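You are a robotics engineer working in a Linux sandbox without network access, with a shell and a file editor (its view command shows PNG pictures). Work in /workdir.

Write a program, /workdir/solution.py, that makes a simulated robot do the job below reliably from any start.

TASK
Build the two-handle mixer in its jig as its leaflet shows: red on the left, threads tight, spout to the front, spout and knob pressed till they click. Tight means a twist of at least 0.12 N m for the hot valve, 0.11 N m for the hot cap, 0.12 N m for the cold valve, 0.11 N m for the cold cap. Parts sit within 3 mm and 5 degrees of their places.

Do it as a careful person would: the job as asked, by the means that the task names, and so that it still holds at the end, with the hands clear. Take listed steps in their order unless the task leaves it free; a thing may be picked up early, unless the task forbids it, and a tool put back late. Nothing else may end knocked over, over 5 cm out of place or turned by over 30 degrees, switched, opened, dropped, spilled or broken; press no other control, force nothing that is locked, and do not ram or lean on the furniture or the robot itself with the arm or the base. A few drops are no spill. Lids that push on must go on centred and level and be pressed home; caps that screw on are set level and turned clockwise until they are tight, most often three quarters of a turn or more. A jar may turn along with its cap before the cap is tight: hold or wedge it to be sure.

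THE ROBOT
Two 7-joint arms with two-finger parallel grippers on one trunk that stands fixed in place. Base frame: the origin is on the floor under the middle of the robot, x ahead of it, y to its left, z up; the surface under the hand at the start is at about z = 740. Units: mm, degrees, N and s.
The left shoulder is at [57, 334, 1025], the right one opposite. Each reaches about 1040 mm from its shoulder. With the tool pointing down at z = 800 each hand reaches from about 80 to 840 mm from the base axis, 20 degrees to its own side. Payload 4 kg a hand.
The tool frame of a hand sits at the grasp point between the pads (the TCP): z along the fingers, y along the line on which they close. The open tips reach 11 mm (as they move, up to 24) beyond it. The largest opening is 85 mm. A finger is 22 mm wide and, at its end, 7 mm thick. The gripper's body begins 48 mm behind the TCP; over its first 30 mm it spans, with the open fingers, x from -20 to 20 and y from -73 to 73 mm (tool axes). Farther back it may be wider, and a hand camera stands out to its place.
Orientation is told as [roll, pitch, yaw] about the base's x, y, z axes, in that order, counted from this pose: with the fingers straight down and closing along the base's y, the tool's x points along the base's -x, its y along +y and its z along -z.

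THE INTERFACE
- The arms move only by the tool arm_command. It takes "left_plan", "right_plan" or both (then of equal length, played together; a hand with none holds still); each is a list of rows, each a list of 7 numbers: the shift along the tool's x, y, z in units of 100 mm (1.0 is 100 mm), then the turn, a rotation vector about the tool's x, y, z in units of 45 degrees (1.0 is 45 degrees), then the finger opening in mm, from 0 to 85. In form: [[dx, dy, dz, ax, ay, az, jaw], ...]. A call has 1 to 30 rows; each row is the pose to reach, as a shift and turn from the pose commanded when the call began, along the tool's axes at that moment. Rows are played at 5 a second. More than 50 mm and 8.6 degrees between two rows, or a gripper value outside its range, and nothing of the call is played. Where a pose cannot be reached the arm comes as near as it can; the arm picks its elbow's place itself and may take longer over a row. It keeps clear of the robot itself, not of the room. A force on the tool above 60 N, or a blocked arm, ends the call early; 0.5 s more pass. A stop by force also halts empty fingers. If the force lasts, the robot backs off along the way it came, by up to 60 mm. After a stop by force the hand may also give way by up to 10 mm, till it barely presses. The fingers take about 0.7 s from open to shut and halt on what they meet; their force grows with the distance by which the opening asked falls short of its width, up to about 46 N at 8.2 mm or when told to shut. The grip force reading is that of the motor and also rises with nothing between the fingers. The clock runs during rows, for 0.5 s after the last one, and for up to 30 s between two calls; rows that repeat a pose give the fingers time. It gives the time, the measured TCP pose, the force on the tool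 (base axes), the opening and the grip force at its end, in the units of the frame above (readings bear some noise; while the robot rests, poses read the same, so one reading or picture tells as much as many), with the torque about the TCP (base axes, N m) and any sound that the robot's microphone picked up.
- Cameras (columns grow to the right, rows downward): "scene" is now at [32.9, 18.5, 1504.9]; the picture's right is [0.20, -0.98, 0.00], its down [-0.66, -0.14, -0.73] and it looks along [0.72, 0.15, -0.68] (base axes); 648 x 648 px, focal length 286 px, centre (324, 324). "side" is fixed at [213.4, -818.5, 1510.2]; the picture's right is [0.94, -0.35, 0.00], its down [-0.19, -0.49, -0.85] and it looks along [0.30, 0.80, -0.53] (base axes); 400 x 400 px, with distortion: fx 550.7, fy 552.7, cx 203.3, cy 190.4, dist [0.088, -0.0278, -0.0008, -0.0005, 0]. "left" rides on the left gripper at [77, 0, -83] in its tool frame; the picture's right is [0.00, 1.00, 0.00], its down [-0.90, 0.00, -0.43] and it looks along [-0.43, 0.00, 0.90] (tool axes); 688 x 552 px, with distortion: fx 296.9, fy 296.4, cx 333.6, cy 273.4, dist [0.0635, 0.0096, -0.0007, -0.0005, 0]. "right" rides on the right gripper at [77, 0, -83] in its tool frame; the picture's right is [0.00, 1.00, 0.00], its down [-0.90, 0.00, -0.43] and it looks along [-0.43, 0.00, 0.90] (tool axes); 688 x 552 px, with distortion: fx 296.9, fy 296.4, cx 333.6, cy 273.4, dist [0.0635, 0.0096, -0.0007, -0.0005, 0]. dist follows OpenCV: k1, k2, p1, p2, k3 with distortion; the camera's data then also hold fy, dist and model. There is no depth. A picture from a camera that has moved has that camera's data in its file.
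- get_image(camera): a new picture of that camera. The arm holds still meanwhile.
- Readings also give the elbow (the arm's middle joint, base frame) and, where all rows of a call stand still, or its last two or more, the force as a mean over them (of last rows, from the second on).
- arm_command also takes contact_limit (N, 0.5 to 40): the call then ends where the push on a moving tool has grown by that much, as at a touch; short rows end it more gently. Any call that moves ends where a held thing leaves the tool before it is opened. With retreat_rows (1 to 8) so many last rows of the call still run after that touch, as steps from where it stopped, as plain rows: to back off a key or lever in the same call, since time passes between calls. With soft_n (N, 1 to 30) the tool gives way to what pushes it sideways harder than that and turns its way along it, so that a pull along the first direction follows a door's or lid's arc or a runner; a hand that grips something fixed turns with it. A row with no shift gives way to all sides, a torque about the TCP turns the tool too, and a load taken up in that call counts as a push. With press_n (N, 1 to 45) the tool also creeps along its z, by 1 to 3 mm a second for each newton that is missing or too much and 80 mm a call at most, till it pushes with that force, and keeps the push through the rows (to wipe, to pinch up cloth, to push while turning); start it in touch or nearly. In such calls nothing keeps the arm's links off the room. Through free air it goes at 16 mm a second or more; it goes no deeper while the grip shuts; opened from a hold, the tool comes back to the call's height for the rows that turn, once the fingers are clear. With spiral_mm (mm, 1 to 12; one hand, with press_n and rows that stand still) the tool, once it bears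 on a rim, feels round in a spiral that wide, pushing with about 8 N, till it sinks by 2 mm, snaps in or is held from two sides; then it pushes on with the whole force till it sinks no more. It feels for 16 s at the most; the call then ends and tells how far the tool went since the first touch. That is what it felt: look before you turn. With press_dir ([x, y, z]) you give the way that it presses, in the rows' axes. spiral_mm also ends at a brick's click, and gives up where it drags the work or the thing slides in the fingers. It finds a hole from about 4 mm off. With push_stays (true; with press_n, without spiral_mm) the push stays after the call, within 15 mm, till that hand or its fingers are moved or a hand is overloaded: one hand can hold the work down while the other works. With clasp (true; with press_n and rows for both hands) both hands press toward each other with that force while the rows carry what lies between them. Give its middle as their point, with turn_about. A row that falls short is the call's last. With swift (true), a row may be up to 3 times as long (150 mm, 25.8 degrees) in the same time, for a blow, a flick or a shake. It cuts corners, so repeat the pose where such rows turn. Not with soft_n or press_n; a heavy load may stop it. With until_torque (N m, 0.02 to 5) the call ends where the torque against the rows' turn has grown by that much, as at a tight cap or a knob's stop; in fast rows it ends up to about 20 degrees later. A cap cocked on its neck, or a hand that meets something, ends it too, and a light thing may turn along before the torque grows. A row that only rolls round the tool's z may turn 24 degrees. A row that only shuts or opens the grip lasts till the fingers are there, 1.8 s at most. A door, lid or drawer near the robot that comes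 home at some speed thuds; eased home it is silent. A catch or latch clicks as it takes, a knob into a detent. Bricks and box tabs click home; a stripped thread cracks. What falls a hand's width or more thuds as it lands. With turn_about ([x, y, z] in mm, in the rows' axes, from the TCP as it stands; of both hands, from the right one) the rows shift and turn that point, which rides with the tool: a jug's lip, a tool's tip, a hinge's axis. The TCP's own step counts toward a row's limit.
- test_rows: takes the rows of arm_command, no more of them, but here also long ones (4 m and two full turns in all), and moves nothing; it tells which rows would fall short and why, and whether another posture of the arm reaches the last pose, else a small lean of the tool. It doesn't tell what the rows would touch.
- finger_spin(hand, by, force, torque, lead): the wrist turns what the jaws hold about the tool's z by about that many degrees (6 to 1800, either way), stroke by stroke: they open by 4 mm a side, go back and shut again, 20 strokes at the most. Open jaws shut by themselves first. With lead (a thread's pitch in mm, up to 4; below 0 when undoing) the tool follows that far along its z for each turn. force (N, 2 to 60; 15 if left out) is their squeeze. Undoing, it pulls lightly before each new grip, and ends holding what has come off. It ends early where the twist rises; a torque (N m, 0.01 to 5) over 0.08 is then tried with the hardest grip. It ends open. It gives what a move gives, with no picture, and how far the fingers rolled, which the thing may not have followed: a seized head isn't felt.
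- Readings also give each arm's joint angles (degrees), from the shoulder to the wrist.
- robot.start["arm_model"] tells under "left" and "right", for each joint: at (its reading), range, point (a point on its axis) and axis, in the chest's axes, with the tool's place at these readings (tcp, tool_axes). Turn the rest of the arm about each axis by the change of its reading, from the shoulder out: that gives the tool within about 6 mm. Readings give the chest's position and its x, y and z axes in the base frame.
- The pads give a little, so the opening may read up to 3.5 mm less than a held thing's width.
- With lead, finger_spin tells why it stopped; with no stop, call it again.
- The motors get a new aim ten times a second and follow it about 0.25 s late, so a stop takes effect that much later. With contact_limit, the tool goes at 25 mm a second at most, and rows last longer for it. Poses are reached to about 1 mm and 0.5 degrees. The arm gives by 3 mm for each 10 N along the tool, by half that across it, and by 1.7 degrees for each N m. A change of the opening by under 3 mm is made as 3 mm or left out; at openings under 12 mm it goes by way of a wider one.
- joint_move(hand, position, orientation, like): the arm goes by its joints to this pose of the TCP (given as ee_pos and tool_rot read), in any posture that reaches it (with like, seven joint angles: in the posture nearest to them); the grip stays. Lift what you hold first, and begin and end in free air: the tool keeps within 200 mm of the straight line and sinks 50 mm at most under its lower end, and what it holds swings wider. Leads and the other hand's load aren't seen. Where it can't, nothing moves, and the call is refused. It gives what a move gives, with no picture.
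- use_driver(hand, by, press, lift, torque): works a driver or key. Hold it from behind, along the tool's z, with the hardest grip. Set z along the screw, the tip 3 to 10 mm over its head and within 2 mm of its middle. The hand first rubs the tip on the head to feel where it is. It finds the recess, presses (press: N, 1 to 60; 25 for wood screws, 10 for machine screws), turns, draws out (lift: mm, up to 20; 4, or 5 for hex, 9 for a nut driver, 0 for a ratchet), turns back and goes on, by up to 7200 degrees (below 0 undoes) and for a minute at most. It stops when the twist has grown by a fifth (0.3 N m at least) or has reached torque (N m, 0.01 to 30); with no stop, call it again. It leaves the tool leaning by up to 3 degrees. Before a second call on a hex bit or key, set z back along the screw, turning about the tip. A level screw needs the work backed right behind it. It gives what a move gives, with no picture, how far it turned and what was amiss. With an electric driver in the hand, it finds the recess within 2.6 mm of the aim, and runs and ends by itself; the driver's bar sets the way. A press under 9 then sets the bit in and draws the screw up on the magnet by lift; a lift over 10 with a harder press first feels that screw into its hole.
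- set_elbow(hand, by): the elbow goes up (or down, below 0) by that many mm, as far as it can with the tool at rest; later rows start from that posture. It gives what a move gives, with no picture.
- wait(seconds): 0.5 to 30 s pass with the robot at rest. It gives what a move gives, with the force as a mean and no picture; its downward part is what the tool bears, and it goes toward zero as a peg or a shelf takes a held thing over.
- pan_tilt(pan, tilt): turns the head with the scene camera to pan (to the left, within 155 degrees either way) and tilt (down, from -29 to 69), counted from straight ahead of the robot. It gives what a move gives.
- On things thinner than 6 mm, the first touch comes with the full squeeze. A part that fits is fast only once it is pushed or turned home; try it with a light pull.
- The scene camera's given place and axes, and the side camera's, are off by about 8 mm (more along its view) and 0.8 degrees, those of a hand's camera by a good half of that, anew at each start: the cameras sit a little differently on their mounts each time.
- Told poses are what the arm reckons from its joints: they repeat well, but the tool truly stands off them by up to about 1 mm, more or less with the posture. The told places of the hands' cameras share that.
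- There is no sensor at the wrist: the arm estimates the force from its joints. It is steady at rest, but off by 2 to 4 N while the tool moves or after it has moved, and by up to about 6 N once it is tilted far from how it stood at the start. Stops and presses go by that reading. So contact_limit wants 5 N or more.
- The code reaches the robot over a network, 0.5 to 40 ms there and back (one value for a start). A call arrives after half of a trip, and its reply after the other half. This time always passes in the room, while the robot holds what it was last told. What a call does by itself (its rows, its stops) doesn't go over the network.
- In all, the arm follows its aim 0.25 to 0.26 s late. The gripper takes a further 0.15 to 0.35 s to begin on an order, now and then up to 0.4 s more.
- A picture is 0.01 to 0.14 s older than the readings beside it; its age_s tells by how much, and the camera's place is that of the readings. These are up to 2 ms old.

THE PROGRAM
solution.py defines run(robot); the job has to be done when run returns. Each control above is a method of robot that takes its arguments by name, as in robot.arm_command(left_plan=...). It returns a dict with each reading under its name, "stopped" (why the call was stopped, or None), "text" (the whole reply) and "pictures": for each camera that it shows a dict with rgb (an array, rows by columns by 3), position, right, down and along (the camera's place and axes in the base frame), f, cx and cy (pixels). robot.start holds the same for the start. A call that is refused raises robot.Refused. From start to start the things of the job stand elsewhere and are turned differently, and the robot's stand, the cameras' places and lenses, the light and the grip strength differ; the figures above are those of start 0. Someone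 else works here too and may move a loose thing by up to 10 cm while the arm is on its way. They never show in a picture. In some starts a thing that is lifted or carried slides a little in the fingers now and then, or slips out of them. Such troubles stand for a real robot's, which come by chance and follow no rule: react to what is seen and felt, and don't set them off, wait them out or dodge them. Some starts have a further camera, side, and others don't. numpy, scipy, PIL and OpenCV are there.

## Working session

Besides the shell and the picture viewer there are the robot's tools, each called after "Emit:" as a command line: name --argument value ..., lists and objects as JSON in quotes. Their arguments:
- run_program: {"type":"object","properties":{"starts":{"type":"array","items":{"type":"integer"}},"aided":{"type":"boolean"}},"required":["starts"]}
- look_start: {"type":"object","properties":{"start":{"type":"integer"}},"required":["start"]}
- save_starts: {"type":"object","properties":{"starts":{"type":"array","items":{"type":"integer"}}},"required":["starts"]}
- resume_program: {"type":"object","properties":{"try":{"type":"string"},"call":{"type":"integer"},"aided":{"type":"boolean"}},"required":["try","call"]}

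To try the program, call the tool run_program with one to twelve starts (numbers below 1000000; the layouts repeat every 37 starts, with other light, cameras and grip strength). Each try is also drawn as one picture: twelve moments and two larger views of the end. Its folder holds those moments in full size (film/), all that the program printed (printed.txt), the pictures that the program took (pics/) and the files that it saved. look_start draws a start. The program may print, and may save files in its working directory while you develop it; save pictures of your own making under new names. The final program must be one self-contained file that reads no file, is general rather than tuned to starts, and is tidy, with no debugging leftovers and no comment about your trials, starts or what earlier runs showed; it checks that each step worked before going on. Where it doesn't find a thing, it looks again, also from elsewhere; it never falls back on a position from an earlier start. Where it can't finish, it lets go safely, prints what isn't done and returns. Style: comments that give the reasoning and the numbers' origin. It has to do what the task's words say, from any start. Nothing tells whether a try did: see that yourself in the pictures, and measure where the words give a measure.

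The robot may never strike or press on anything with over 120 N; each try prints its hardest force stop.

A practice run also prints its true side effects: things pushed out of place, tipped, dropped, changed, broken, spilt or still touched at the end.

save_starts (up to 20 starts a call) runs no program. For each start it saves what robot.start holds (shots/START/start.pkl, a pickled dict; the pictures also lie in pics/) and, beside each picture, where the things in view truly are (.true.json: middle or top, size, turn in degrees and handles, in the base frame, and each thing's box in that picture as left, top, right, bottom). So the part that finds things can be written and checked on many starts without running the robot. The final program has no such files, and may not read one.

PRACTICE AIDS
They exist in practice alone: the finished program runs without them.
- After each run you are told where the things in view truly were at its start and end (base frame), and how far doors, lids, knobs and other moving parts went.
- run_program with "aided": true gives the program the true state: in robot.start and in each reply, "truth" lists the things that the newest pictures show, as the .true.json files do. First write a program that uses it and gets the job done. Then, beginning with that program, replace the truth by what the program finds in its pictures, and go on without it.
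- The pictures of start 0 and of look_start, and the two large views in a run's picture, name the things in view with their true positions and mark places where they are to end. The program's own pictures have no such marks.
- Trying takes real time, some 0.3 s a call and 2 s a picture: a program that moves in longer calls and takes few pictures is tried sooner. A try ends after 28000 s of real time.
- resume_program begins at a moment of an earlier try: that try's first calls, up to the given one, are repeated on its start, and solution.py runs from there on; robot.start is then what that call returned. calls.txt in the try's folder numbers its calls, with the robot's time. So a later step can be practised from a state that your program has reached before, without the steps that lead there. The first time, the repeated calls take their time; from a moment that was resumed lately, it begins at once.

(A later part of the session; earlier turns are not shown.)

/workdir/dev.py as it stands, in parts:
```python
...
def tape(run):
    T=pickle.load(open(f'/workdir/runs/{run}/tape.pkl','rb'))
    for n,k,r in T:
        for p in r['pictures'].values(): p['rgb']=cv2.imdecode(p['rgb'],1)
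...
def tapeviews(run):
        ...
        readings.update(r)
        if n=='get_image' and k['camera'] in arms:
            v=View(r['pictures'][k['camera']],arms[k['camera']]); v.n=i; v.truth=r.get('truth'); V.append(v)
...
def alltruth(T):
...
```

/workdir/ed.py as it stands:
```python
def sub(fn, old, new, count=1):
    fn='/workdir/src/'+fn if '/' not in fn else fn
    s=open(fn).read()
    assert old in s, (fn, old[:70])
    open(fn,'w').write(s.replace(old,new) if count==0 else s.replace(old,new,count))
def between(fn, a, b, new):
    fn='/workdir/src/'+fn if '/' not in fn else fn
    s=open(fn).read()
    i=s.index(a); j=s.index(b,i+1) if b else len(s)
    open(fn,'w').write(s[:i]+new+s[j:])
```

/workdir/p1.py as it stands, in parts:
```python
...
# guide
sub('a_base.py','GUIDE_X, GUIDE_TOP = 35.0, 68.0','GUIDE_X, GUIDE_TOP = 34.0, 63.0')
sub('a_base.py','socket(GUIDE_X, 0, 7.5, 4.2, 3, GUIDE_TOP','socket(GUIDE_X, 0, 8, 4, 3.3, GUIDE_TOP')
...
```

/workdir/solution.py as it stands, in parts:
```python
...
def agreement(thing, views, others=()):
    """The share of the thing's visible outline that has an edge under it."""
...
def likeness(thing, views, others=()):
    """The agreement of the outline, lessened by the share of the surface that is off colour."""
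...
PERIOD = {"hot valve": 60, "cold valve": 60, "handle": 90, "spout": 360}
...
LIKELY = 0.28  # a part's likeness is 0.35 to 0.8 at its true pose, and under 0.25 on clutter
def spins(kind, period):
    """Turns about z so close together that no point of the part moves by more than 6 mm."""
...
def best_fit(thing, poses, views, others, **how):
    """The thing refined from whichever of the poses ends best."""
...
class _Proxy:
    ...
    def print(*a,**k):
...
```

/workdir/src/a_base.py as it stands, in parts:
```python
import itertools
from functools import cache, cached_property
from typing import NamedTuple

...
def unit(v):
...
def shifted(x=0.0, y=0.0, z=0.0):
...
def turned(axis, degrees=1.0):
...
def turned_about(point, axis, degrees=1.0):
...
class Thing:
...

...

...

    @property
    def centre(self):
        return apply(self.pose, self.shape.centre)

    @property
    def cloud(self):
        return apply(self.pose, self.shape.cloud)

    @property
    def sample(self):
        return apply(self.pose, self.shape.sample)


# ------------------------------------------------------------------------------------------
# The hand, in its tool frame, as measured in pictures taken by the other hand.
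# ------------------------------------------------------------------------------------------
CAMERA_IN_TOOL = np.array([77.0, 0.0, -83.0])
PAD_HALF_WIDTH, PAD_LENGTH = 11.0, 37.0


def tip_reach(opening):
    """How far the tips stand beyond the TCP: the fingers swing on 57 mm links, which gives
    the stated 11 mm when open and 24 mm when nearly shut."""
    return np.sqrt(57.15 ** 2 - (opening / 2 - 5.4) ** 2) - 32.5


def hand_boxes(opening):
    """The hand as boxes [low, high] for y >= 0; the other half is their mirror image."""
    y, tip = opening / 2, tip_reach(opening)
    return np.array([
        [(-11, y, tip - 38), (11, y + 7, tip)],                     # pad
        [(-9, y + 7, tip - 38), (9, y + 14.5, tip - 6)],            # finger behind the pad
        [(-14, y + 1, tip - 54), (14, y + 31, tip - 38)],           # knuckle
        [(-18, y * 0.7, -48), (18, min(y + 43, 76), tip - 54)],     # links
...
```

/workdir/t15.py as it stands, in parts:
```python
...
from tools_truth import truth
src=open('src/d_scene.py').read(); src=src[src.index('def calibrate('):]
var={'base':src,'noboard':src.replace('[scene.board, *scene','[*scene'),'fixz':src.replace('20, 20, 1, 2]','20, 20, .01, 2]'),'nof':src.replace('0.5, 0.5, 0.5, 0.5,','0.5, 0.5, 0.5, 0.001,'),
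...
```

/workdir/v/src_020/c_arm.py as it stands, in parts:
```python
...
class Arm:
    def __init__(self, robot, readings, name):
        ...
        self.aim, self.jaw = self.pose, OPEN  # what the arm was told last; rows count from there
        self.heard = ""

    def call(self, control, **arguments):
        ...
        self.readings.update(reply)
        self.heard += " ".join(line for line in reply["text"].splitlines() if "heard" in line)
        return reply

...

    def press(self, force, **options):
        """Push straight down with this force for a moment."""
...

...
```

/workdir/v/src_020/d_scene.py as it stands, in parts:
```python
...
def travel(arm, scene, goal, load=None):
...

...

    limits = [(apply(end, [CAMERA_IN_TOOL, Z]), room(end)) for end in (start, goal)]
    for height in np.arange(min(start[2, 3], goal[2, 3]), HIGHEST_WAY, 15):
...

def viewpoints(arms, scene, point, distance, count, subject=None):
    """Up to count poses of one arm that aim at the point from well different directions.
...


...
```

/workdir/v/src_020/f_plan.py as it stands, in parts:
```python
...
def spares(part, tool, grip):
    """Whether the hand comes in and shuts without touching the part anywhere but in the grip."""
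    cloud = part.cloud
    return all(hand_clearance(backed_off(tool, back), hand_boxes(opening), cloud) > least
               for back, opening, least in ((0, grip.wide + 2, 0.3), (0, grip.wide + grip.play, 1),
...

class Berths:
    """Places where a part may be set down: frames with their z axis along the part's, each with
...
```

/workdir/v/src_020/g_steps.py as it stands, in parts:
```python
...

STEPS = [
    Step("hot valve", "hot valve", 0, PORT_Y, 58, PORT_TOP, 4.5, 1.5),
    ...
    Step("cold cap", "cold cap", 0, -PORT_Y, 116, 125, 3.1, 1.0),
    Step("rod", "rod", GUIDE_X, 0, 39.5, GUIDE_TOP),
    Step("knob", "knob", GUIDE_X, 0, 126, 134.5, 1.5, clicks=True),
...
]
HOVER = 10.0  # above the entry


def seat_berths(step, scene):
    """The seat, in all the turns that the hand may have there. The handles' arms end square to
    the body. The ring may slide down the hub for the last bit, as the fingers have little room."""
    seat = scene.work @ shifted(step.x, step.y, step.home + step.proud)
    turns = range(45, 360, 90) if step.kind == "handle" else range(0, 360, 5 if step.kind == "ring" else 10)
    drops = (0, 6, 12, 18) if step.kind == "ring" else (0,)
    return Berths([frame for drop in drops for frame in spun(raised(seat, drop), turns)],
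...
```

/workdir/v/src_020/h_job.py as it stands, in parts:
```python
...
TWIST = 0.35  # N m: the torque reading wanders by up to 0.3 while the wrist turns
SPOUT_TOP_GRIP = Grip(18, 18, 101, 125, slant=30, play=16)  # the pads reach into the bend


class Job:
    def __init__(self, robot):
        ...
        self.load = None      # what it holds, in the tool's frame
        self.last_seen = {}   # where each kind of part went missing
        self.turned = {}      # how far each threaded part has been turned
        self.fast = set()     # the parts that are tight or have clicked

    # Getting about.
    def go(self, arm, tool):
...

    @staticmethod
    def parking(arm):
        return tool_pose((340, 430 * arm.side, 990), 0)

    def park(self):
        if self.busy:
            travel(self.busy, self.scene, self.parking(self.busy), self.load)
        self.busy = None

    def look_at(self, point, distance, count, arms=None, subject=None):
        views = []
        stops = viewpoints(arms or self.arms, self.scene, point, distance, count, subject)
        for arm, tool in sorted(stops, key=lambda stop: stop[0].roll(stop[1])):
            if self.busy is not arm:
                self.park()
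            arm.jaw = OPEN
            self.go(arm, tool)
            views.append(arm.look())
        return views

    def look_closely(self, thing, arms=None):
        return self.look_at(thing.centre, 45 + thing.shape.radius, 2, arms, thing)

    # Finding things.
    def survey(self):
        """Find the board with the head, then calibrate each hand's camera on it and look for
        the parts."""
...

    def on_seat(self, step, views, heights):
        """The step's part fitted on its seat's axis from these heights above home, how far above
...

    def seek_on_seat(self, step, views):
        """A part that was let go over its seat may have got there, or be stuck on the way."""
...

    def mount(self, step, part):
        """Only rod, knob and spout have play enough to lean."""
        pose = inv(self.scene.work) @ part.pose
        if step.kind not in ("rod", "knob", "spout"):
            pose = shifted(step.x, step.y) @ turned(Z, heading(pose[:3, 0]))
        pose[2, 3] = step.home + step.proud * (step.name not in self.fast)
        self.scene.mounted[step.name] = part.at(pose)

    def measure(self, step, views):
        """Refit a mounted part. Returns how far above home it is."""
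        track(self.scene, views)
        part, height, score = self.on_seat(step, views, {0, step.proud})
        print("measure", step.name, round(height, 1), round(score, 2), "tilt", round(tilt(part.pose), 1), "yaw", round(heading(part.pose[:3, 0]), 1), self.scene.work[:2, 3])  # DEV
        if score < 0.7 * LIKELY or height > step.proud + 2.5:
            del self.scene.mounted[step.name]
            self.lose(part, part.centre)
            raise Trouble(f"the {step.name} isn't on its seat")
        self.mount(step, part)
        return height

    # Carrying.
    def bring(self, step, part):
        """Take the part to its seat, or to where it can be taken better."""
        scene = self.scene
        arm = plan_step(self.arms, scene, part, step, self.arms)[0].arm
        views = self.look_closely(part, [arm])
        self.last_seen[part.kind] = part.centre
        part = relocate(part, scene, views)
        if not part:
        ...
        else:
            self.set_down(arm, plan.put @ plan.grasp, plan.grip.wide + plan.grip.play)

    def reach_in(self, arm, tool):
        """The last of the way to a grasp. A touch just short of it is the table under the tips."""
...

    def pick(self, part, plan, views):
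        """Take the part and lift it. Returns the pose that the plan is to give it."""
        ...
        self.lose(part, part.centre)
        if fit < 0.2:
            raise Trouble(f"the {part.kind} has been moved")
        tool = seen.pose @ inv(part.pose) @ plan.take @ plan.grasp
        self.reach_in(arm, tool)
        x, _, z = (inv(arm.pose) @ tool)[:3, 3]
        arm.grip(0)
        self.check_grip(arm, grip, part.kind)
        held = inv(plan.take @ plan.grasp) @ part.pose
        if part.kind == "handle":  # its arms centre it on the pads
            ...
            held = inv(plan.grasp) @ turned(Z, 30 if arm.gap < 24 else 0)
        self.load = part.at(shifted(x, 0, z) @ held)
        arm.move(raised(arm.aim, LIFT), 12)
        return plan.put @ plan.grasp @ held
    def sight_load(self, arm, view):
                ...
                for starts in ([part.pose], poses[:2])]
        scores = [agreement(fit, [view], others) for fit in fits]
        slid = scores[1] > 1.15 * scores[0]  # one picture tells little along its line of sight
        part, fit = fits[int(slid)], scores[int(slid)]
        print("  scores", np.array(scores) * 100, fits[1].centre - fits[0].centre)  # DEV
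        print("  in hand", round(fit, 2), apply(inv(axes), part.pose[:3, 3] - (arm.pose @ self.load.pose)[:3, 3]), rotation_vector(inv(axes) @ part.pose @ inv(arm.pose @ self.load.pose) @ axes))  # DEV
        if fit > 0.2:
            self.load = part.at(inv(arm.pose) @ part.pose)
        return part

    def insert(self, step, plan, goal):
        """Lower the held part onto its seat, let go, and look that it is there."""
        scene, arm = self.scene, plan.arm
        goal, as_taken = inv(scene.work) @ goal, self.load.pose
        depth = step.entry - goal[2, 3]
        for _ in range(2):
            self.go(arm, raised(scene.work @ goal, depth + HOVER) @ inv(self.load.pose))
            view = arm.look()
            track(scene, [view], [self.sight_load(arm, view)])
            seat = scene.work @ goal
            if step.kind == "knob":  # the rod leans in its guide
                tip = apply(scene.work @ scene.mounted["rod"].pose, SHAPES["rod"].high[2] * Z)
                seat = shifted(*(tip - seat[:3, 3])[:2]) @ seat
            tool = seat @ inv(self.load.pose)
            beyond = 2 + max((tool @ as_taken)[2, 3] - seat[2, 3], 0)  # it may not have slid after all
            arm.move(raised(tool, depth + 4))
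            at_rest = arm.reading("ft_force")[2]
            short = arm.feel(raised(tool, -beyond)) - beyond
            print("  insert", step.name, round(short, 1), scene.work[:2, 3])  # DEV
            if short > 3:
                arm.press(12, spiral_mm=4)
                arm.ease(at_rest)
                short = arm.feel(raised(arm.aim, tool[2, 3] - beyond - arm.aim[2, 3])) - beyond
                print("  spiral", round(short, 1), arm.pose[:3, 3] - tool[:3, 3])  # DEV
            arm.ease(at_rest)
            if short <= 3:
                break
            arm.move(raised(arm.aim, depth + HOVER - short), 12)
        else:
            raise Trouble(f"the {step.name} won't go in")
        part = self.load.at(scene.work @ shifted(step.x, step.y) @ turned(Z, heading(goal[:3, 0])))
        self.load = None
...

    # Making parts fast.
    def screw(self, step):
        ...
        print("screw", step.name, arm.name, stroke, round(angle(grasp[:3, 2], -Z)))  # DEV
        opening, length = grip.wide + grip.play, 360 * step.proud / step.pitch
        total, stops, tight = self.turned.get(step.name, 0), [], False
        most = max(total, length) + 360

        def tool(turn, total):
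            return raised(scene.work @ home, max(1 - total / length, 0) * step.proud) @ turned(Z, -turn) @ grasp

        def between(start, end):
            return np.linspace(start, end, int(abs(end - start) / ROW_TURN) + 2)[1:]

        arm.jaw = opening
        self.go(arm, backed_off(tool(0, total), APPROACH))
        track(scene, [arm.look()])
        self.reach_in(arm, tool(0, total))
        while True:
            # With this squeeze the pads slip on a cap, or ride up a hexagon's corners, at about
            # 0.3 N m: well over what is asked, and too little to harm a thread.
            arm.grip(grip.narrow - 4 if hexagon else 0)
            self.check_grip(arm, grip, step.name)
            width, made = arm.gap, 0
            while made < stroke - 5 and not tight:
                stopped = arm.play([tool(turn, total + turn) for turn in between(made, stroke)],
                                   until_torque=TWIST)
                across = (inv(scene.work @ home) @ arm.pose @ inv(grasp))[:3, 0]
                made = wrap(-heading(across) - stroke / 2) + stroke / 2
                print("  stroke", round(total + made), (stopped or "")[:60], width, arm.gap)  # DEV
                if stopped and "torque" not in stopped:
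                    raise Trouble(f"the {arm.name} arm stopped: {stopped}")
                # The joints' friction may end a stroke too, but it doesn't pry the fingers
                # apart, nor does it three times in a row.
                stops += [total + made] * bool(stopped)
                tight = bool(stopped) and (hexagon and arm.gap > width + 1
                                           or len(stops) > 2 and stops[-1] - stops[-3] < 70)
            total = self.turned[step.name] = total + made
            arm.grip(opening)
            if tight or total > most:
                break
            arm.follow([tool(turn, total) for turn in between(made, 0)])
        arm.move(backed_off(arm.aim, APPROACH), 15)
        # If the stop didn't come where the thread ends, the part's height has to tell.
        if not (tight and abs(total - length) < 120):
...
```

```bash
cd /workdir && grep -h -o "heard: [^']*'" runs/*/log.txt | sort | uniq -c; for s in 0 1 7 13 25 26; do grep "^# [a-z ]*: " runs/020_start$s/log.txt | cut -c1-110 | sed "s/^/s$s /"; done; for s in 0 13; do awk '/^# (plan|screw|spout|calibrated right)/{printf "%s %s %s @%s %s; ", $2,$3,$4,t,w} /^[0-9]/{t=$2;w=$3}' runs/020_start$s/log.txt; echo; done
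```

```text
     10 heard: snap'
      1 heard: thud,thud,thud,thud'
s0 # hot cap: the hot cap has been moved
s0 # spout: no clear way for the left hand
s1 # hot valve: the part slipped out of the fingers
s1 # spout: the spout has been moved
s1 # spout: the spout has been moved
s1 # spout: the spout has been moved
s1 # spout: no clear way for the left hand
s7 # hot shroud: the shroud isn't between the fingers
s7 # spout: no clear way for the left hand
s13 # spout: no clear way for the left hand
s25 # hot handle: the hot handle won't go in
s25 # hot handle: the hot handle isn't on its seat
s25 # hot handle: the hot handle isn't where it was
s25 # hot handle: the hot handle won't go in
s26 # spout: no clear way for the left hand
s26 # spout: no clear way for the left hand
calibrated right 0.71 @get_image 'taken'; plan hot valve @get_image 'taken'; screw hot valve @get_image 'taken'; plan cold valve @get_image 'taken'; screw cold valve @get_image 'taken'; plan hot shroud @get_image 'taken'; plan cold shroud @get_image 'taken'; plan hot handle @get_image 'taken'; plan cold handle @get_image 'taken'; plan hot cap @get_image 'taken'; plan hot cap @get_image 'taken'; screw hot cap @get_image 'taken'; plan cold cap @get_image 'taken'; screw cold cap @get_image 'taken'; plan rod True @get_image 'taken'; plan knob True @get_image 'taken'; plan ring True @get_image 'taken'; plan spout True @get_image 'taken'; spout: no clear @get_image 'taken'; spout left 1.4 @t1101.1 w3073; 
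calibrated right 0.66 @get_image 'taken'; plan hot valve @get_image 'taken'; screw hot valve @get_image 'taken'; plan cold valve @get_image 'taken'; screw cold valve @get_image 'taken'; plan hot shroud @get_image 'taken'; plan cold shroud @get_image 'taken'; plan hot handle @get_image 'taken'; plan cold handle @get_image 'taken'; plan hot cap @get_image 'taken'; screw hot cap @get_image 'taken'; plan cold cap @get_image 'taken'; screw cold cap @get_image 'taken'; plan rod True @get_image 'taken'; plan knob True @get_image 'taken'; plan ring True @get_image 'taken'; plan spout True @get_image 'taken'; spout: no clear @t1116.2 w3059; spout left 3.6 @t1119.5 w3062; 
```

```bash
cd /workdir && cat > p2.py <<'E'
from ed import *
sub('a_base.py','import itertools\n','import itertools\nfrom contextlib import suppress\n')
# ---- arm
sub('c_arm.py','''        self.heard = ""
''','')
sub('c_arm.py','''        self.heard += " ".join(line for line in reply["text"].splitlines() if "heard" in line)
''','''        if any(line.startswith("heard") and ("snap" in line or "click" in line)
               for line in reply["text"].splitlines()):
            self.readings["clicked"] = True
''')
between('c_arm.py','    def press(self, force',None,'''    @property
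    def push(self):
        return self.reading("ft_force")[2]

    @property
    def bending(self):
        """How far the tool gives way, upward and outward, for each newton that it pushes down
        with (as read off the told poses under load)."""
        return 0.55 * Z + 0.17 * unit(self.span(self.aim) * [1, 1, 0])

    @property
    def downward(self):
        return (self.aim[:3, :3].T @ -Z).tolist()

    def press(self, force, point):
        """Push straight down with this force for a moment. The rows keep the fingertips over the
        point while the arm bends, so that they don't drag the part sideways."""
        tips = apply(self.pose, tip_reach(self.gap) * Z)
        back = (point - tips - (force - self.push) * self.bending) * [1, 1, 0]
        self.play([shifted(*back * (1 - 0.7 ** k) / (1 - 0.7 ** 8)) @ self.aim for k in range(1, 9)],
                  press_n=force, press_dir=self.downward)

    def spiral(self):
        self.play([self.aim] * 6, press_n=12, press_dir=self.downward, spiral_mm=4)

    def ease(self, at_rest):
        """Take the push off, lest the arm spring forward when the fingers open. at_rest: the
        push that was read in free air."""
        for _ in range(3):
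            if self.push - at_rest > 4:
                self.move(shifted(*(self.push - at_rest) * self.bending) @ self.aim, 5)
                self.aim = self.pose
''')
# ---- travel
between('d_scene.py','    limits = [(apply(end','def viewpoints','''    def passable(*legs):
        return all(clear(arm.drawn_in(pose)) for leg in legs for pose in arm.way(*leg, 12))

    def way_out(end):
        """The end itself, or a pose farther back if the hand is under something there."""
        outs = (backed_off(end, back) for back in (0, 40, 80))
        return next((out for out in outs if passable((out, raised(out, 100)), (end, out))), end)

    limits = [(apply(end, [CAMERA_IN_TOOL, Z]), room(end)) for end in (start, goal)]
    first, last = way_out(start), way_out(goal)
    for height in np.arange(min(first[2, 3], last[2, 3], HIGHEST_WAY - 1), HIGHEST_WAY, 15):
        up, over = (arm.drawn_in(raised(end, max(height - end[2, 3], 0))) for end in (first, last))
        if passable((up, over), (first, up), (over, last)):
            break
    else:
        raise Trouble(f"no clear way for the {arm.name} hand")
    stops = [start, first, up, over, last, goal]
    arm.follow([arm.drawn_in(pose) for a, b in zip(stops, stops[1:]) if np.abs(a - b).max() > 1e-6
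                for pose in arm.way(a, b, 30 if load else ROW_SHIFT)])


''')
# ---- planning
between('f_plan.py','    cloud = part.cloud\n    return all(hand_clearance(backed_off','class Berths','''    cloud, wide_open = part.cloud, hand_boxes(grip.wide + grip.play)
    checks = [(0, hand_boxes(grip.wide + 2), 0.3), (0, wide_open, 1), (20, wide_open, 1),
              (0, wide_open[4:], 8), (APPROACH, wide_open[4:], 8)]
    return all(hand_clearance(backed_off(tool, back), boxes, cloud) > least
               for back, boxes, least in checks)


''')
sub('g_steps.py','''HOVER = 10.0  # above the entry
''','''HOVER = 10.0  # above the entry
# The rod has play in its guide: it stands upright, or leans about this point by up to 2.5 degrees.
ROD_PIVOT, ROD_LEAN = np.array([GUIDE_X, 0, 51]), 2.5
SPOUT_TOP_GRIP = Grip(18, 18, 101, 125, slant=30, play=16)  # the pads reach into the bend
''')
sub('g_steps.py','''    turns = range(45, 360, 90) if step.kind == "handle" else range(0, 360, 5 if step.kind == "ring" else 10)
''','''    turns = {"handle": range(45, 360, 90), "ring": range(0, 360, 5)}.get(step.kind, range(0, 360, 10))
''')
open('/workdir/src/g_steps.py','a').write('''

def plan_knob_press(arms, scene, knob):
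    """The arm, and its pose with the shut fingertips on the knob's top."""
    top = apply(knob.pose, knob.shape.high[2] * Z)
    points, boxes, options = scene.obstacles(knob), hand_boxes(0), []
    for arm, side, lean in itertools.product(arms, range(-90, 91, 30), range(0, 21, 5)):
        tip = lean * np.cross(Z, unit((arm.shoulder - top) * [1, 1, 0]))
        tool = backed_off(tool_pose(top, side, tip), tip_reach(0))
        room = max(hand_clearance(tool, boxes, points), 0.1)
        options.append((strain(arm, tool, LIFT) + lean / 10 + 4 / room, arm, tool))
    cost, arm, tool = min(options, key=lambda option: option[0])
    if cost == np.inf:
        raise Trouble("the hands can't get at the knob")
    return arm, tool


def plan_spout_press(arms, scene, spout, poses):
    """The arm and its grasp on the top of the riser, good for the spout at both poses."""
    points, grip, options = scene.obstacles(spout), SPOUT_TOP_GRIP, []
    for slant, flip in itertools.product(range(-20, 21, 5), (0, 180)):
        flipped = ((cost, turned(Z, flip) @ grasp) for cost, grasp in grasps(grip, slant))
        good = (pair for pair in flipped if spares(spout.at(np.eye(4)), pair[1], grip))
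        for (cost, grasp), arm in itertools.product(itertools.islice(good, 1), arms):
            cost += sum(strain(arm, pose @ grasp, 1) + crowding(scene, points, pose @ grasp, grip, 1)
                        for pose in poses)
            options.append((cost + abs(slant) / 10, arm, grasp))
    cost, arm, grasp = min(options, key=lambda option: option[0])
    if cost == np.inf:
        raise Trouble("the hands can't get at the spout")
    return arm, grasp
''')
# ---- job
H='h_job.py'
sub(H,'SPOUT_TOP_GRIP = Grip(18, 18, 101, 125, slant=30, play=16)  # the pads reach into the bend\n','')
sub(H,'''        self.last_seen = {}   # where''','''        self.origin = None    # the tool's pose and the grip with which that was taken
        self.last_seen = {}   # where''')
between(H,'    def on_seat(self','    def seek_on_seat','''    def seated(self, step):
        """The step's mounted part, in the base frame."""
        return self.scene.placed(self.scene.mounted[step.name])[0]

    def on_seat(self, step, views, heights):
        """The step's part fitted over its seat from these heights above home, how far above home
        it is, and its likeness."""
        scene, others = self.scene, self.scene.things()
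        part = self.seated(step) if step.name in scene.mounted else Thing(step.kind, None)
        leans = [np.eye(4)]
        if step.kind in ("rod", "knob"):
            leans += [turned_about(ROD_PIVOT, apply(turned(Z, side), X), ROD_LEAN)
                      for side in range(0, 360, 45)]
        poses = [scene.work @ lean @ shifted(step.x, step.y, step.home + height) @ spin
                 for lean in leans for height in heights
                 for spin in spins(step.kind, PERIOD.get(step.kind, 0))]
        poses.sort(key=lambda pose: -agreement(part.at(pose), views, others))
        play = 0.5 if step.kind in ("rod", "knob", "spout") else 0.1
        part = best_fit(part, poses[:4], views, others, spread=(play, play, 2, 2 * play, 2 * play, 5))
        return part, part.pose[2, 3] - scene.work[2, 3] - step.home, likeness(part, views, others)

''')
between(H,'    def mount(self, step','    # Carrying.','''    def mount(self, step, part):
        """Note the part as sitting on its seat. Only rod, knob and spout have play to lean."""
        seen = inv(self.scene.work) @ part.pose
        height = step.home + step.proud * (step.name not in self.fast)
        pose = shifted(step.x, step.y, height) @ turned(Z, heading(seen[:3, 0]))
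        if step.kind in ("rod", "knob"):
            lean = swing(Z, apply(seen, part.shape.high[2] * Z) - ROD_PIVOT)
            pose = turned_about(ROD_PIVOT, rotation_vector(lean)) @ pose
        elif step.kind == "spout":
            pose = raised(seen, height - seen[2, 3])
        self.scene.mounted[step.name] = part.at(pose)

    def measure(self, step, views=None):
        """Refit a mounted part, from near by if the views leave a doubt. Returns how far above
        home it is."""
        for views in (views, None):
            views = views or self.look_closely(self.seated(step))
            track(self.scene, views)
            part, height, score = self.on_seat(step, views, {0, step.proud})
            print("measure", step.name, round(height, 1), round(score, 2), "off", apply(inv(self.scene.work), part.centre)[:2] - (step.x, step.y), "yaw", round(heading(part.pose[:3, 0]), 1), self.scene.work[:2, 3])  # DEV
            if score > 0.7 * LIKELY and height < step.proud + 2.5:
                self.mount(step, part)
                return height
        del self.scene.mounted[step.name]
        self.lose(part, part.centre)
        raise Trouble(f"the {step.name} isn't on its seat")

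''')
sub(H,'self.set_down(arm, plan.put @ plan.grasp, plan.grip.wide + plan.grip.play)','self.set_down(arm, plan.put @ plan.grasp, plan.grip)')
between(H,'    def reach_in(self','    def pick(self','''    @staticmethod
    def reach_in(arm, tool):
        """The last of the way to a grasp. A touch just short of it is the table under the tips."""
        arm.move(backed_off(tool, 22))
        short = arm.feel(tool)
        if short > 3.5:
            raise Trouble("something is in the fingers' way")
        if short > 1.2:
            arm.move(backed_off(arm.aim, 1))

    @staticmethod
    def grasp(arm, grip, name, jaw=0):
        arm.grip(jaw)
        if not grip.narrow - 3.5 < arm.gap < grip.wide + 2:  # the pads give by up to 3.5 mm
            raise Trouble(f"the {name} isn't between the fingers")

    def let_go(self, arm, grip):
        """Open well clear of the part, as far as its neighbours allow, and back away."""
        points = self.scene.obstacles()
        roomy = (grip.wide + more for more in (24, 18, 13) if more > grip.play
                 and hand_clearance(arm.pose, hand_boxes(grip.wide + more)[:4], points) > 5
                 and floor_clearance(self.scene, arm.pose, hand_boxes(grip.wide + more)) > 2)
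        arm.grip(next(roomy, grip.wide + grip.play))
        arm.move(backed_off(arm.aim, APPROACH), 15)

''')
sub(H,'''        if fit < 0.2:
            raise Trouble(f"the {part.kind} has been moved")''','''        if fit < 0.12:  # bare board gives about 0.05
            raise Trouble(f"the {part.kind} has been moved")''')
sub(H,'''        x, _, z = (inv(arm.pose) @ tool)[:3, 3]
        arm.grip(0)
        self.check_grip(arm, grip, part.kind)
''','''        self.grasp(arm, grip, part.kind)
        x, _, z = (inv(arm.pose) @ tool)[:3, 3]
''')
sub(H,'''        self.load = part.at(shifted(x, 0, z) @ held)
''','''        self.load, self.origin = part.at(shifted(x, 0, z) @ held), (tool, grip)
''')
between(H,'        scores = [agreement(fit','    # Making parts fast.','''        scores = [agreement(fit, [view], others) for fit in fits]
        slid = int(scores[1] > 1.15 * scores[0])  # one picture tells little along its line of sight
        print("  in hand", np.array(scores) * 100, slid, apply(inv(axes), fits[slid].pose[:3, 3] - part.pose[:3, 3]), rotation_vector(inv(axes) @ fits[slid].pose @ inv(part.pose) @ axes))  # DEV
        if scores[slid] > 0.4:  # a poorer fit errs more than the grasp does
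            part = fits[slid]
            self.load = part.at(inv(arm.pose) @ part.pose)
        return part

    @staticmethod
    def lower(arm, tool, beyond):
        """Feel down to this pose or a little beyond, and round the rim if that is in the way.
        Returns how far above the pose the tool ends."""
        at_rest = arm.push
        short = arm.feel(raised(tool, -beyond)) - beyond
        print("  lower", round(short, 1))  # DEV
        if short > 3:
            arm.spiral()
            arm.ease(at_rest)
            short = arm.feel(raised(arm.aim, tool[2, 3] - beyond - arm.aim[2, 3])) - beyond
            print("  spiral", round(short, 1), arm.pose[:3, 3] - tool[:3, 3])  # DEV
        arm.ease(at_rest)
        return short

    def insert(self, step, plan, goal):
        """Lower the held part onto its seat, let go, and look that it is there."""
        scene, arm = self.scene, plan.arm
        goal, as_taken = inv(scene.work) @ goal, self.load.pose
        depth = step.entry - goal[2, 3]
        for _ in range(2):
            self.go(arm, raised(scene.work @ goal, depth + HOVER) @ inv(self.load.pose))
            view = arm.look()
            track(scene, [view], [self.sight_load(arm, view)])
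            seat = scene.work @ goal
            if step.kind == "knob":  # the rod may lean
                tip = apply(scene.work @ scene.mounted["rod"].pose, SHAPES["rod"].high[2] * Z)
                seat = shifted(*(tip - seat[:3, 3])[:2]) @ seat
            tool = seat @ inv(self.load.pose)
            slid = max((tool @ as_taken)[2, 3] - seat[2, 3], 0)  # if the picture is right
            arm.move(raised(tool, depth + 6))
            short = self.lower(arm, tool, 2 + slid)
            if short < (3 if depth < 15 else 7):  # well past the entry; an unseen slide is the rest
                break
            arm.move(raised(arm.aim, depth + HOVER - short), 12)
        else:
            raise Trouble(f"the {step.name} won't go in")
        part, self.load = self.load, None
        self.mount(step, part.at(scene.work @ shifted(step.x, step.y, step.home)
                                 @ turned(Z, heading(goal[:3, 0]))))
        self.let_go(arm, plan.grip)
        self.measure(step, None if step.kind in ("rod", "spout") else [arm.look()])

    def set_down(self, arm, tool, grip):
        self.go(arm, raised(tool, LIFT))
        self.lower(arm, tool, 1)
        part, self.load = self.load, None
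        self.last_seen[part.kind] = apply(arm.pose, part.centre)
        self.let_go(arm, grip)

    def recover(self):
        """Leave the hand empty and in free air. A part that it still holds goes back to where it
        was taken or, failing that, straight down."""
        arm = self.busy
        if self.load and arm.gap > 2.5:
            with suppress(Trouble):
                arm.move(arm.drawn_in(raised(arm.aim, 20)), 10)
                return self.set_down(arm, *self.origin)
        if self.load and arm.gap > 2.5:
            with suppress(Trouble):
                arm.feel(raised(arm.aim, TABLE_TOP - arm.aim[2, 3]))
        if self.load:
            self.last_seen[self.load.kind], self.load = arm.pose[:3, 3], None
        if arm:
            with suppress(Trouble):
                arm.grip(max(arm.jaw, arm.gap + 14))
                arm.move(arm.drawn_in(backed_off(arm.aim, APPROACH)), 10)

''')
between(H,'        opening, length = grip.wide',None,'''        opening, length = grip.wide + grip.play, 360 * step.proud / step.pitch
        total, stops, tight = self.turned.get(step.name, 0), [], False
        most = max(total, length) + 360

        def tool(turn, total):
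            height = max(1 - total / length, 0) * step.proud
            return raised(scene.work @ home, height) @ turned(Z, -turn) @ grasp

        def between(start, end):
            return np.linspace(start, end, int(abs(end - start) / ROW_TURN) + 2)[1:]

        arm.jaw = opening
        self.go(arm, backed_off(tool(0, total), APPROACH))
        track(scene, [arm.look()])
        self.reach_in(arm, tool(0, total))
        while True:
            # With this squeeze the pads slip on a cap, or ride up a hexagon's corners, at 0.3 N m
            # or more: well over what is asked, and too little to harm a thread.
            self.grasp(arm, grip, step.name, grip.narrow - 5 if hexagon else 0)
            width, made, stopped = arm.gap, 0, None
            while made < stroke - 5 and not tight:
                end = stroke
                if hexagon:  # near the thread's end in short bits, lest the pads jump a corner
                    end = min(max(0 if stopped else length - 20 - total, made + 15), stroke)
                stopped = arm.play([tool(turn, total + turn) for turn in between(made, end)],
                                   until_torque=TWIST)
                across = (inv(scene.work @ home) @ arm.pose @ inv(grasp))[:3, 0]
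                made = wrap(-heading(across) - stroke / 2) + stroke / 2
                print("  stroke", round(total + made), "stopped" if stopped else "", width, arm.gap)  # DEV
                if stopped and "torque" not in stopped:
                    raise Trouble(f"the {arm.name} arm stopped: {stopped}")
                # The joints' friction may end a stroke too, but it doesn't pry the fingers
                # apart, nor does it three times in a row.
                stops += [total + made] * bool(stopped)
                tight = (hexagon and arm.gap > width + 0.8
                         or len(stops) > 2 and stops[-1] - stops[-3] < 70)
            total = self.turned[step.name] = total + made
            arm.grip(opening)
            if tight or total > most:
                break
            arm.follow([tool(turn, total) for turn in between(made, 0)])
        arm.move(backed_off(arm.aim, APPROACH), 15)
        # If the stop didn't come where the thread ends, the part's height has to tell.
        if not (tight and abs(total - length) < 120) and self.measure(step) > 1.2:
            raise Trouble(f"the {step.name} isn't tight")
        self.fast.add(step.name)
        self.mount(step, self.seated(step))

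    def click(self, step, arm):
        """Press harder and harder till the click is heard."""
        at_rest, point = arm.push, apply(arm.pose, tip_reach(arm.gap) * Z)
        for force in (15, 25, 33, 45, 45):
            if not self.readings.get("clicked"):
                arm.press(force, point)
                print("  press", force, arm.reading("ft_force"), apply(arm.pose, tip_reach(arm.gap) * Z) - point, self.readings.get("clicked"))  # DEV
        arm.ease(at_rest)
        if self.readings.get("clicked"):
            self.fast.add(step.name)

    def press_knob(self, step):
        """With the shut fingertips, which can't slip along it."""
        arm, tool = plan_knob_press(self.arms, self.scene, self.seated(step))
        arm.jaw = 0
        self.go(arm, raised(tool, 25))
        arm.move(raised(tool, 8))
        arm.feel(raised(tool, -3))
        self.click(step, arm)
        arm.move(raised(arm.aim, LIFT), 15)
        self.measure(step)
        self.stand_up_rod(step)

    def stand_up_rod(self, step):
        """If the rod leans, bring it upright by its knob, where a hand can get at that."""
        for _ in range(2):
            knob = self.seated(step)
            home = self.scene.work @ shifted(step.x, step.y, step.home)
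            upright = turned_about(apply(self.scene.work, ROD_PIVOT),
                                   rotation_vector(swing(knob.pose[:3, 2], Z)))
            plan = tilt(knob.pose) > ROD_LEAN / 2 and plan_move(
                self.arms, self.scene, knob, Berths(spun(home, range(0, 360, 10)), 0, 1))
            if not plan:
                return
            arm, grip, tool = plan.arm, plan.grip, plan.take @ plan.grasp
            print("stand up", arm.name, round(plan.cost, 1), round(tilt(knob.pose), 1), "lean", round(angle(tool[:3, 2], -Z)))  # DEV
            arm.jaw = grip.wide + grip.play
            self.go(arm, backed_off(tool, APPROACH))
            self.reach_in(arm, tool)
            self.grasp(arm, grip, step.name, grip.narrow - 3)
            arm.move(upright @ tool, 2)
            self.mount(step, knob.at(home))
            self.let_go(arm, grip)
            self.measure(step)

    def press_spout(self, step):
        """Held from above at the start of its bend, the spout follows the hand's turn and is
        pressed along its axis. It is turned to the front first: once home it is stiff."""
        scene, spout, grip = self.scene, self.seated(step), SPOUT_TOP_GRIP
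        front = scene.work @ shifted(step.x, step.y, step.home + step.proud) @ turned(Z, 180)
        off = self.swivel(step)
        arm, grasp = plan_spout_press(self.arms, scene, spout, (front, front @ turned(Z, off)))
        print("spout", arm.name, round(off), round(angle(grasp[:3, 2], -Z)))  # DEV
        arm.jaw = grip.wide + grip.play
        tool = front @ turned(Z, off) @ grasp
        self.go(arm, backed_off(tool, APPROACH))
        self.reach_in(arm, tool)
        self.grasp(arm, grip, step.name)
        arm.follow([front @ turned(Z, turn) @ grasp
                    for turn in np.linspace(off, 0, int(abs(off) / 5) + 2)[1:]])
        self.mount(step, spout.at(front))
        self.click(step, arm)
        self.let_go(arm, grip)
        self.measure(step)
        if abs(self.swivel(step)) > 3:
            raise Trouble("the spout doesn't point to the front")

    def swivel(self, step):
        return wrap(heading(self.scene.mounted[step.name].pose[:3, 0]) - 180)

    def install(self, step):
        self.readings["clicked"] = False
        for _ in range(ATTEMPTS):
            try:
                part = step.name not in self.scene.mounted and self.find(step)
                if part:
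                    self.bring(step, part)
                if step.name not in self.scene.mounted:
                    continue
                if step.pitch:
                    self.screw(step)
                if step.clicks:
                    (self.press_knob if step.kind == "knob" else self.press_spout)(step)
                    if step.name not in self.fast:
                        raise Trouble(f"the {step.name} didn't click")
                self.done.append(step.name)
                return
            except Trouble as trouble:
                print(f"{step.name}: {trouble}")
                self.recover()
        raise Trouble(f"gave up on the {step.name}")

    def inspect(self):
        """A last look at all that shows of the mixer; the valves are under their shrouds."""
        views = self.look_at(apply(self.scene.work, 110 * Z), 130, 4)
        for step in STEPS[2:]:
            try:
                self.measure(step, views)
                if step.kind == "knob":  # the spout's click may have toppled the rod
                    self.stand_up_rod(step)
            except Trouble as trouble:
                print(f"{step.name}: {trouble}")
                self.recover()
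            if step.name not in self.scene.mounted:
                self.done.remove(step.name)


def run(robot):
    job = Job(robot)
    try:
        job.survey()
        for step in STEPS:
            job.install(step)
        job.inspect()
    except Trouble as trouble:
        print(f"Stopped: {trouble}.")
        job.recover()
    with suppress(Trouble):
        job.park()
    left = [step.name for step in STEPS if step.name not in job.done]
    print(f"Not done: {', '.join(left)}." if left else "The mixer is built.")
''')
sub(H,'''        self.fast = set()     # the parts that are tight or have clicked
''','''        self.fast = set()     # the parts that are tight or have clicked
        self.done = []
''')
E
python p2.py && ./mk.sh && python -m pyflakes solution.py 2>&1 | head; grep -n "check_grip\|\.heard" src/*.py
```

```text
python3.13: No module named pyflakes
```

```bash
cd /workdir && cat > p3.py <<'E'
from ed import *
H='h_job.py'
between(H,'        points = self.scene.obstacles()\n        roomy','        arm.move(backed_off(arm.aim, APPROACH), 15)','''        points = self.scene.obstacles()

        def roomy(boxes):
            return floor_clearance(self.scene, arm.pose, boxes) > 2 and all(
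                hand_clearance(backed_off(arm.pose, back), boxes[:4], points) > 5
                for back in (0, 15, 30, APPROACH))

        openings = [grip.wide + more for more in (24, 18, 13) if roomy(hand_boxes(grip.wide + more))]
        arm.grip(max(openings + [grip.wide + grip.play]))
''')
sub(H,'''            lean = swing(Z, apply(seen, part.shape.high[2] * Z) - ROD_PIVOT)
            pose = turned_about(ROD_PIVOT, rotation_vector(lean)) @ pose
''','''            top = apply(seen, part.shape.high[2] * Z)
            lean = turned_about(ROD_PIVOT, rotation_vector(swing(Z, top - ROD_PIVOT)))
            pose = lean @ pose
            if step.kind == "knob":
                self.scene.mounted["rod"].pose = lean @ shifted(step.x, step.y, ROD_FOOT)
''')
sub('g_steps.py','GUIDE_X, 0, 39.5, GUIDE_TOP','GUIDE_X, 0, ROD_FOOT, GUIDE_TOP')
sub('g_steps.py','STEPS = [','ROD_FOOT = 39.5\nSTEPS = [')
sub(H,'''    except Trouble as trouble:
        print(f"Stopped: {trouble}.")
''','''    except Exception as trouble:  # whatever it is, the hands are to let go
        print(__import__("traceback").format_exc())  # DEV
        print(f"Stopped: {trouble}.")
''')
E
python p3.py && cat > zdev.py <<'E'


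# ---- development harness (not part of the final file) ----
import pickle as _pk, time as _tm, traceback as _tb, resource as _rs
np.set_printoptions(precision=1, suppress=True, linewidth=200, legacy='1.25')
_run, _print = run, print
def _unpack(fn,upto):
    T=[]; f=open(fn,'rb')
    while len(T)<upto: T.append(_pk.load(f))
    return T
def _decoded(r): return dict(r,pictures={c:dict(p,rgb=cv2.imdecode(p['rgb'],1)) for c,p in r['pictures'].items()})
class _Proxy:
    def __init__(s, robot, tape=None):
        s._r=robot; s.Refused=robot.Refused; s.log=open('log.txt','w'); s.f=open('tape.pkl','wb'); s.n=0; s.old=tape or []
        s.start=_decoded(s.old[0][2]) if s.old else robot.start
        s.record('start',{},s.start); s.t0=_tm.process_time(); s.now=0; s.w0=_tm.time()
    def record(s,name,kw,r):
        pics={c:dict(p,rgb=cv2.imencode('.png',np.ascontiguousarray(p['rgb']),[cv2.IMWRITE_PNG_COMPRESSION,1])[1]) for c,p in (r.get('pictures') or {}).items()}
        _pk.dump((name,kw,dict(r,pictures=pics)),s.f); s.f.flush(); s.n+=1
    def __getattr__(s, name):
        def call(**kw):
            while s.n<len(s.old) and s.old[s.n][0]=='dev': s.record('dev',s.old[s.n][1],_decoded(s.old[s.n][2]))
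            n=s.n
            if n<len(s.old):
                if s.old[n][0]!=name: raise SystemExit(f'tape differs at {n}: {name} / {s.old[n][0]}')
                r=_decoded(s.old[n][2])
            else:
                if s.now>_BUDGET: raise SystemExit('budget')
                r=getattr(s._r,name)(**kw)
            s.now=r.get('time_s',s.now)
            s.record(name,kw,r)
            h=kw.get('hand') or kw.get('camera') or ('left' if 'left_plan' in kw else 'right')
            if h in ('left','right') and h+'_ee_pos' in r:
                notes=[l[:110] for l in r['text'].split('\n') if not l.startswith(('left_','right_','time_s','chest','head pan','stops so')) and 'joints allow' not in l]
                rows=kw.get(h+'_plan',[]); o={k:v for k,v in kw.items() if not k.endswith('_plan') and k not in('hand','camera','press_dir')}
                s.log.write(f"{n} t{r['time_s']} w{_tm.time()-s.w0:.0f} {h[0].upper()} {name[:5]}{len(rows) or ''} {o or ''} {r[h+'_ee_pos']} {r[h+'_tool_rot']} F{r[h+'_ft_force']} T{r[h+'_torque'][2]} g{r[h+'_finger_gap']} q{[round(q) for q in r[h+'_joint angles']]} e{[round(q) for q in r[h+'_elbow']]} {notes or ''}\n".replace(', ',','))
                if _SPY and 'truth' in r and n>=len(s.old) and rows and 885<r[h+'_ee_pos'][2]<900 and rows[-1][6] in (0,34) and 23<r[h+'_finger_gap']<35.5 and not 25<r[h+'_finger_gap']<33.3:
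                    p=s._r.get_image(camera=h); s.record('dev',{'camera':h},p)
                    s.log.write(f"## {[(t['name'][:6],t['centre'][1:],t['yaw']) for t in p['truth'] if t['name'] in ('cross handle','hot valve','cold valve','hot cap','cold cap') and abs(t['centre'][1]-r[h+'_ee_pos'][1])<30]}\n")
            else: s.log.write(f'{n} {name} {r["text"][:300]!r}\n')
            s.log.flush(); return r
        return call
_RESUME=None; _BUDGET=2000; _SPY=True
def run(robot):
    global print
    P=_Proxy(robot,_unpack(_RESUME[0],_RESUME[1]+1) if _RESUME else None)
    def print(*a,**k):
        P.log.write('# '+' '.join(map(str,a))+'\n'); P.log.flush(); lines.append(' '.join(map(str,a)))
    lines=[]
    try: _run(P)
    except BaseException: print(_tb.format_exc())
    _print(lines[-1][-300:] if lines else '', f'| cpu {_tm.process_time()-P.t0:.0f}s {_rs.getrusage(0).ru_maxrss//1024}MB')
E
python - <<'E'
from ed import *
sub('/workdir/dev.py',"""    T=pickle.load(open(f'/workdir/runs/{run}/tape.pkl','rb'))
""","""    f=open(f'/workdir/runs/{run}/tape.pkl','rb'); T=pickle.load(f)
    if isinstance(T,tuple):
        T=[T]
        while f.peek(1): T.append(pickle.load(f))
""")
sub('/workdir/dev.py',"if n=='get_image' and k['camera'] in arms","if n in('get_image','dev') and k['camera'] in arms")
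E
./mk.sh; cat t18.py | head -60
```

```text
exec(open('t12.py').read().split("if __name__")[0])
for s in map(int,sys.argv[1].split(',')):
    T,scene,S=load(s); arms=[S[0].arm,S[-1].arm]
    print([a.effort(Job.parking(a)) for a in arms])
    fn=f'v/loose{s}.pkl'
    scene.loose=[Thing(*t) for t in pickle.load(open(fn,'rb'))]; print('start',s,scene.work[:2,3].round())
    for st in STEPS:
        part=max([t for t in scene.loose if t.kind==st.kind],key=lambda t:t.centre[1])
        if st.kind=='knob':
            t0=time.time(); p,d=plan_step(arms,scene,part,st,arms); print('knob',d,p.arm.name,p.cost,p.put[:3,3],p.put[:3,2],time.time()-t0)
        scene.loose.remove(part); scene.mounted[st.name]=part=part.at(shifted(st.x,st.y,st.home))
        if st.pitch:
            t0=time.time(); h='valve' in st.kind
            a,g,k=plan_turning(arms,scene,scene.placed(part)[0],GRIPS[st.kind][0],range(30,360,60) if h else range(0,360,20),60 if h else 10,300); print(st.name,a.name,k,round(angle(g[:3,2],-Z)),apply(g,(0,0,24)),round(time.time()-t0,1))
```

```bash
cd /workdir && sed -n 1,14p t12.py; ls v/loose*; cat > dry.py <<'E'
"""Dry run of the job's logic with an ideal robot and no vision."""
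from dev import *
from scipy.spatial.transform import Rotation as Rot
import traceback
T0=tape('020_start0')[0][2] if not glob.glob('v/start0.pkl') else pickle.load(open('v/start0.pkl','rb'))
T0=dict(T0,pictures={}); pickle.dump(T0,open('v/start0.pkl','wb'))
class Fake:
    class Refused(Exception): pass
    def __init__(s):
        s.start=dict(T0); r=dict(T0); s.pose={n:Arm(None,r,n).pose for n in('left','right')}; s.width=0; s.rows=0; s.tq=0; s.calls=0
    def arm_command(s,left_plan=None,right_plan=None,**o):
        h='left' if left_plan else 'right'; rows=np.array(left_plan or right_plan); s.rows+=len(rows); s.calls+=1
        assert len(rows)<=30
        P=[np.eye(4)]+[shifted(*r[:3]*100)@turned(r[3:6]*45) for r in rows]
        for a,b in zip(P,P[1:]):
            assert np.linalg.norm(a[:3,3]-b[:3,3])<50 and np.linalg.norm(rotation_vector(inv(a)@b))<8.6,'row too long'
        p=s.pose[h]=s.pose[h]@P[-1]
        if 'until_torque' in o: s.tq+=abs(sum(rotation_vector(inv(a)@b)[2] for a,b in zip(P,P[1:])))
        gap=max(rows[-1,6],s.width)+2*('until_torque' in o and s.tq>1080)
        if rows[-1,6]>s.width: s.width=0
        return {f'{h}_ee_pos':p[:3,3],f'{h}_tool_rot':Rot.from_matrix((p@FINGERS_DOWN)[:3,:3]).as_euler('xyz',degrees=True),f'{h}_finger_gap':gap,
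                f'{h}_joint angles':[0]*6+[-(1 if h=='left' else -1)*s.job.arms[h=='right'].roll(p)],'stopped':None,'text':'heard: snap' if 'press_n' in o else ''}
Arm.look=lambda s:None
track=lambda *a:None
refine=lambda t,*a,**k:t
agreement=lambda *a:1
relocate=lambda part,scene,views:part
Job.sight_load=lambda s,arm,view:s.load
def on_seat(s,step,views,heights):
    p=s.seated(step)
    if step.kind=='knob' and s.tips.get(len(s.done),0)<2 and 'knob' in s.fast:
        s.tips[len(s.done)]=2; p=p.at(s.scene.work@turned_about(ROD_PIVOT,unit(np.r_[np.random.randn(2),0]),2.5)@shifted(step.x,step.y,step.home))
    return p,0,1
Job.on_seat=on_seat
_g=Job.grasp
def grasp(s,arm,grip,name,jaw=0): arm.robot.width=grip.narrow; _g(arm,grip,name,jaw)
Job.grasp=grasp
_s=Job.screw
def screw(s,step): s.arms[0].robot.tq=0; _s(s,step)
Job.screw=screw
_sd=Job.set_down
def set_down(s,arm,tool,grip):
    part=s.load; _sd(s,arm,tool,grip); s.scene.loose.append(part.at(tool@part.pose))
Job.set_down=set_down
_p=print
def dry(work,loose,verbose=False):
    global print
    R=Fake(); job=R.job=Job(R); job.tips={}; job.scene=Scene(work); job.scene.loose=list(loose); out=[]
    def print(*a):
        l=' '.join(map(str,a))
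        if verbose or ': ' in l or 'False' in l or l.startswith('stand'): out.append(l)
    t0=time.time()
    try:
        for a in job.arms: a.move(job.parking(a))
        for st in STEPS: job.install(st)
        job.inspect(); job.park()
    except Exception as e: out.append(traceback.format_exc()[-700:] if not isinstance(e,Trouble) else str(e))
    print=_p
    return f'{len(job.done)} done, {R.calls} calls {R.rows} rows {time.time()-t0:.0f}s | '+' | '.join(out)
def layout(s):
    loose=[Thing(*t) for t in pickle.load(open(f'v/loose{s}.pkl','rb'))]
    rod=next(t for t in loose if t.kind=='rod')
    return shifted(*np.round((rod.pose[:2,3]-ROD_STAND)/50)*50,750),loose
if __name__=='__main__':
    for s in map(int,sys.argv[1].split(',')): _p(s,dry(*layout(s),len(sys.argv)>2),flush=True)
E
ls v/loose*.pkl | wc -l
```

```text
exec(open('dev.py').read())
M=pickle.load(open('v/mounts.pkl','rb'))
def load(s):
    T,arms,V=tapeviews(f'018_start{s}')
    scene=Scene(M[s,'left','work']); S=[]
    for n,k in (('left',11),('right',9)):
        a=arms[n]; a.mount=M[s,n]; a.mount_doubt=2; vs=[v for v in V if v.arm is a][:k]; S+=vs
        g=apply(scene.work, np.mgrid[-80:160:10, -300:300:10, :1].reshape(3, -1).T)
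        a.board_colour=np.median(np.vstack([v.sample(v.rgb,v.project(g[v.shows(g)])) for v in vs[:5]]),0)
    return T,scene,S
if __name__=='__main__':
  for s in map(int,sys.argv[1].split(',')):
    T,scene,S=load(s); tr=alltruth(T); t0=time.time()
    miss=search(list(SHAPES)+['shroud','handle'],scene,S); out=[]
v/loose11.pkl
v/loose5.pkl
2
```

```bash
cd /workdir && ls shots | tr '\n' ' '; cat >> dry.py <<'E'
E
python - <<'E'
s=open('dry.py').read()
i=s.index('def layout(s):'); j=s.index("if __name__")
s=s[:i]+'''def layout(s):
    tr=alltruth([(0,0,{'truth':json.load(open(f))}) for f in glob.glob(f'shots/{s}/pics/*.true.json')])
    board=[t for f in glob.glob(f'shots/{s}/pics/*.true.json') for t in json.load(open(f)) if t['name']=='tap board'][0]
    work=shifted(board['centre'][0]-40,board['centre'][1],750); scene=Scene(work); loose=[]
    for t in tr:
        k=NAMES[t['name']]; sh=SHAPES[k]
        if k=='spout': p=work@shifted(*SPOUT_STAND)@turned(Z,90)@turned(Y,3)
        else:
            p=shifted(*t['centre'])@turned(Z,t['yaw'])@turned(Y,t['tilt'])@shifted(*-sh.centre)
            if t['tilt']>4 and k!='rod':
                P=[shifted(*t['centre'])@turned(Z,t['yaw']+a)@turned(Y,t['tilt'])@shifted(*-sh.centre) for a in (range(0,360,15) if t['tilt']<60 else (0,))]
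                p=max(P,key=lambda p:(apply(p,sh.cloud)[:,2]-scene.floor(apply(p,sh.cloud))).min())
            c=apply(p,sh.cloud); p=raised(p,max(-(c[:,2]-scene.floor(c)).min(),0))
        loose.append(Thing(k,p))
    want=[st.kind for st in STEPS]
    for t in loose: want.remove(t.kind)
    for i,k in enumerate(want): loose.append(Thing(k,work@shifted(60,-60*i-230,0) if k not in STANDS else work@shifted(*STANDS[k][1])))
    return work,loose
'''+s[j:]
open('dry.py','w').write(s)
E
python dry.py 0 v
```

```text
0 1 10 11 12 13 14 15 16 17 18 19 2 20 21 22 23 24 25 26 27 28 29 3 30 31 32 33 34 35 36 4 5 6 7 8 9 Traceback (most recent call last):
  File "/workdir/dry.py", line 79, in <module>
    for s in map(int,sys.argv[1].split(',')): _p(s,dry(*layout(s),len(sys.argv)>2),flush=True)
                                                        ~~~~~~^^^
  File "/workdir/dry.py", line 61, in layout
    tr=alltruth([(0,0,{'truth':json.load(open(f))}) for f in glob.glob(f'shots/{s}/pics/*.true.json')])
  File "/workdir/dev.py", line 51, in alltruth
    if t['name'] in NAMES and not any(o['name']==t['name'] and np.linalg.norm(np.subtract(o['centre'],t['centre']))<20 for o in out): out.append(t)
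       ~^^^^^^^^
TypeError: string indices must be integers, not 'str'
```

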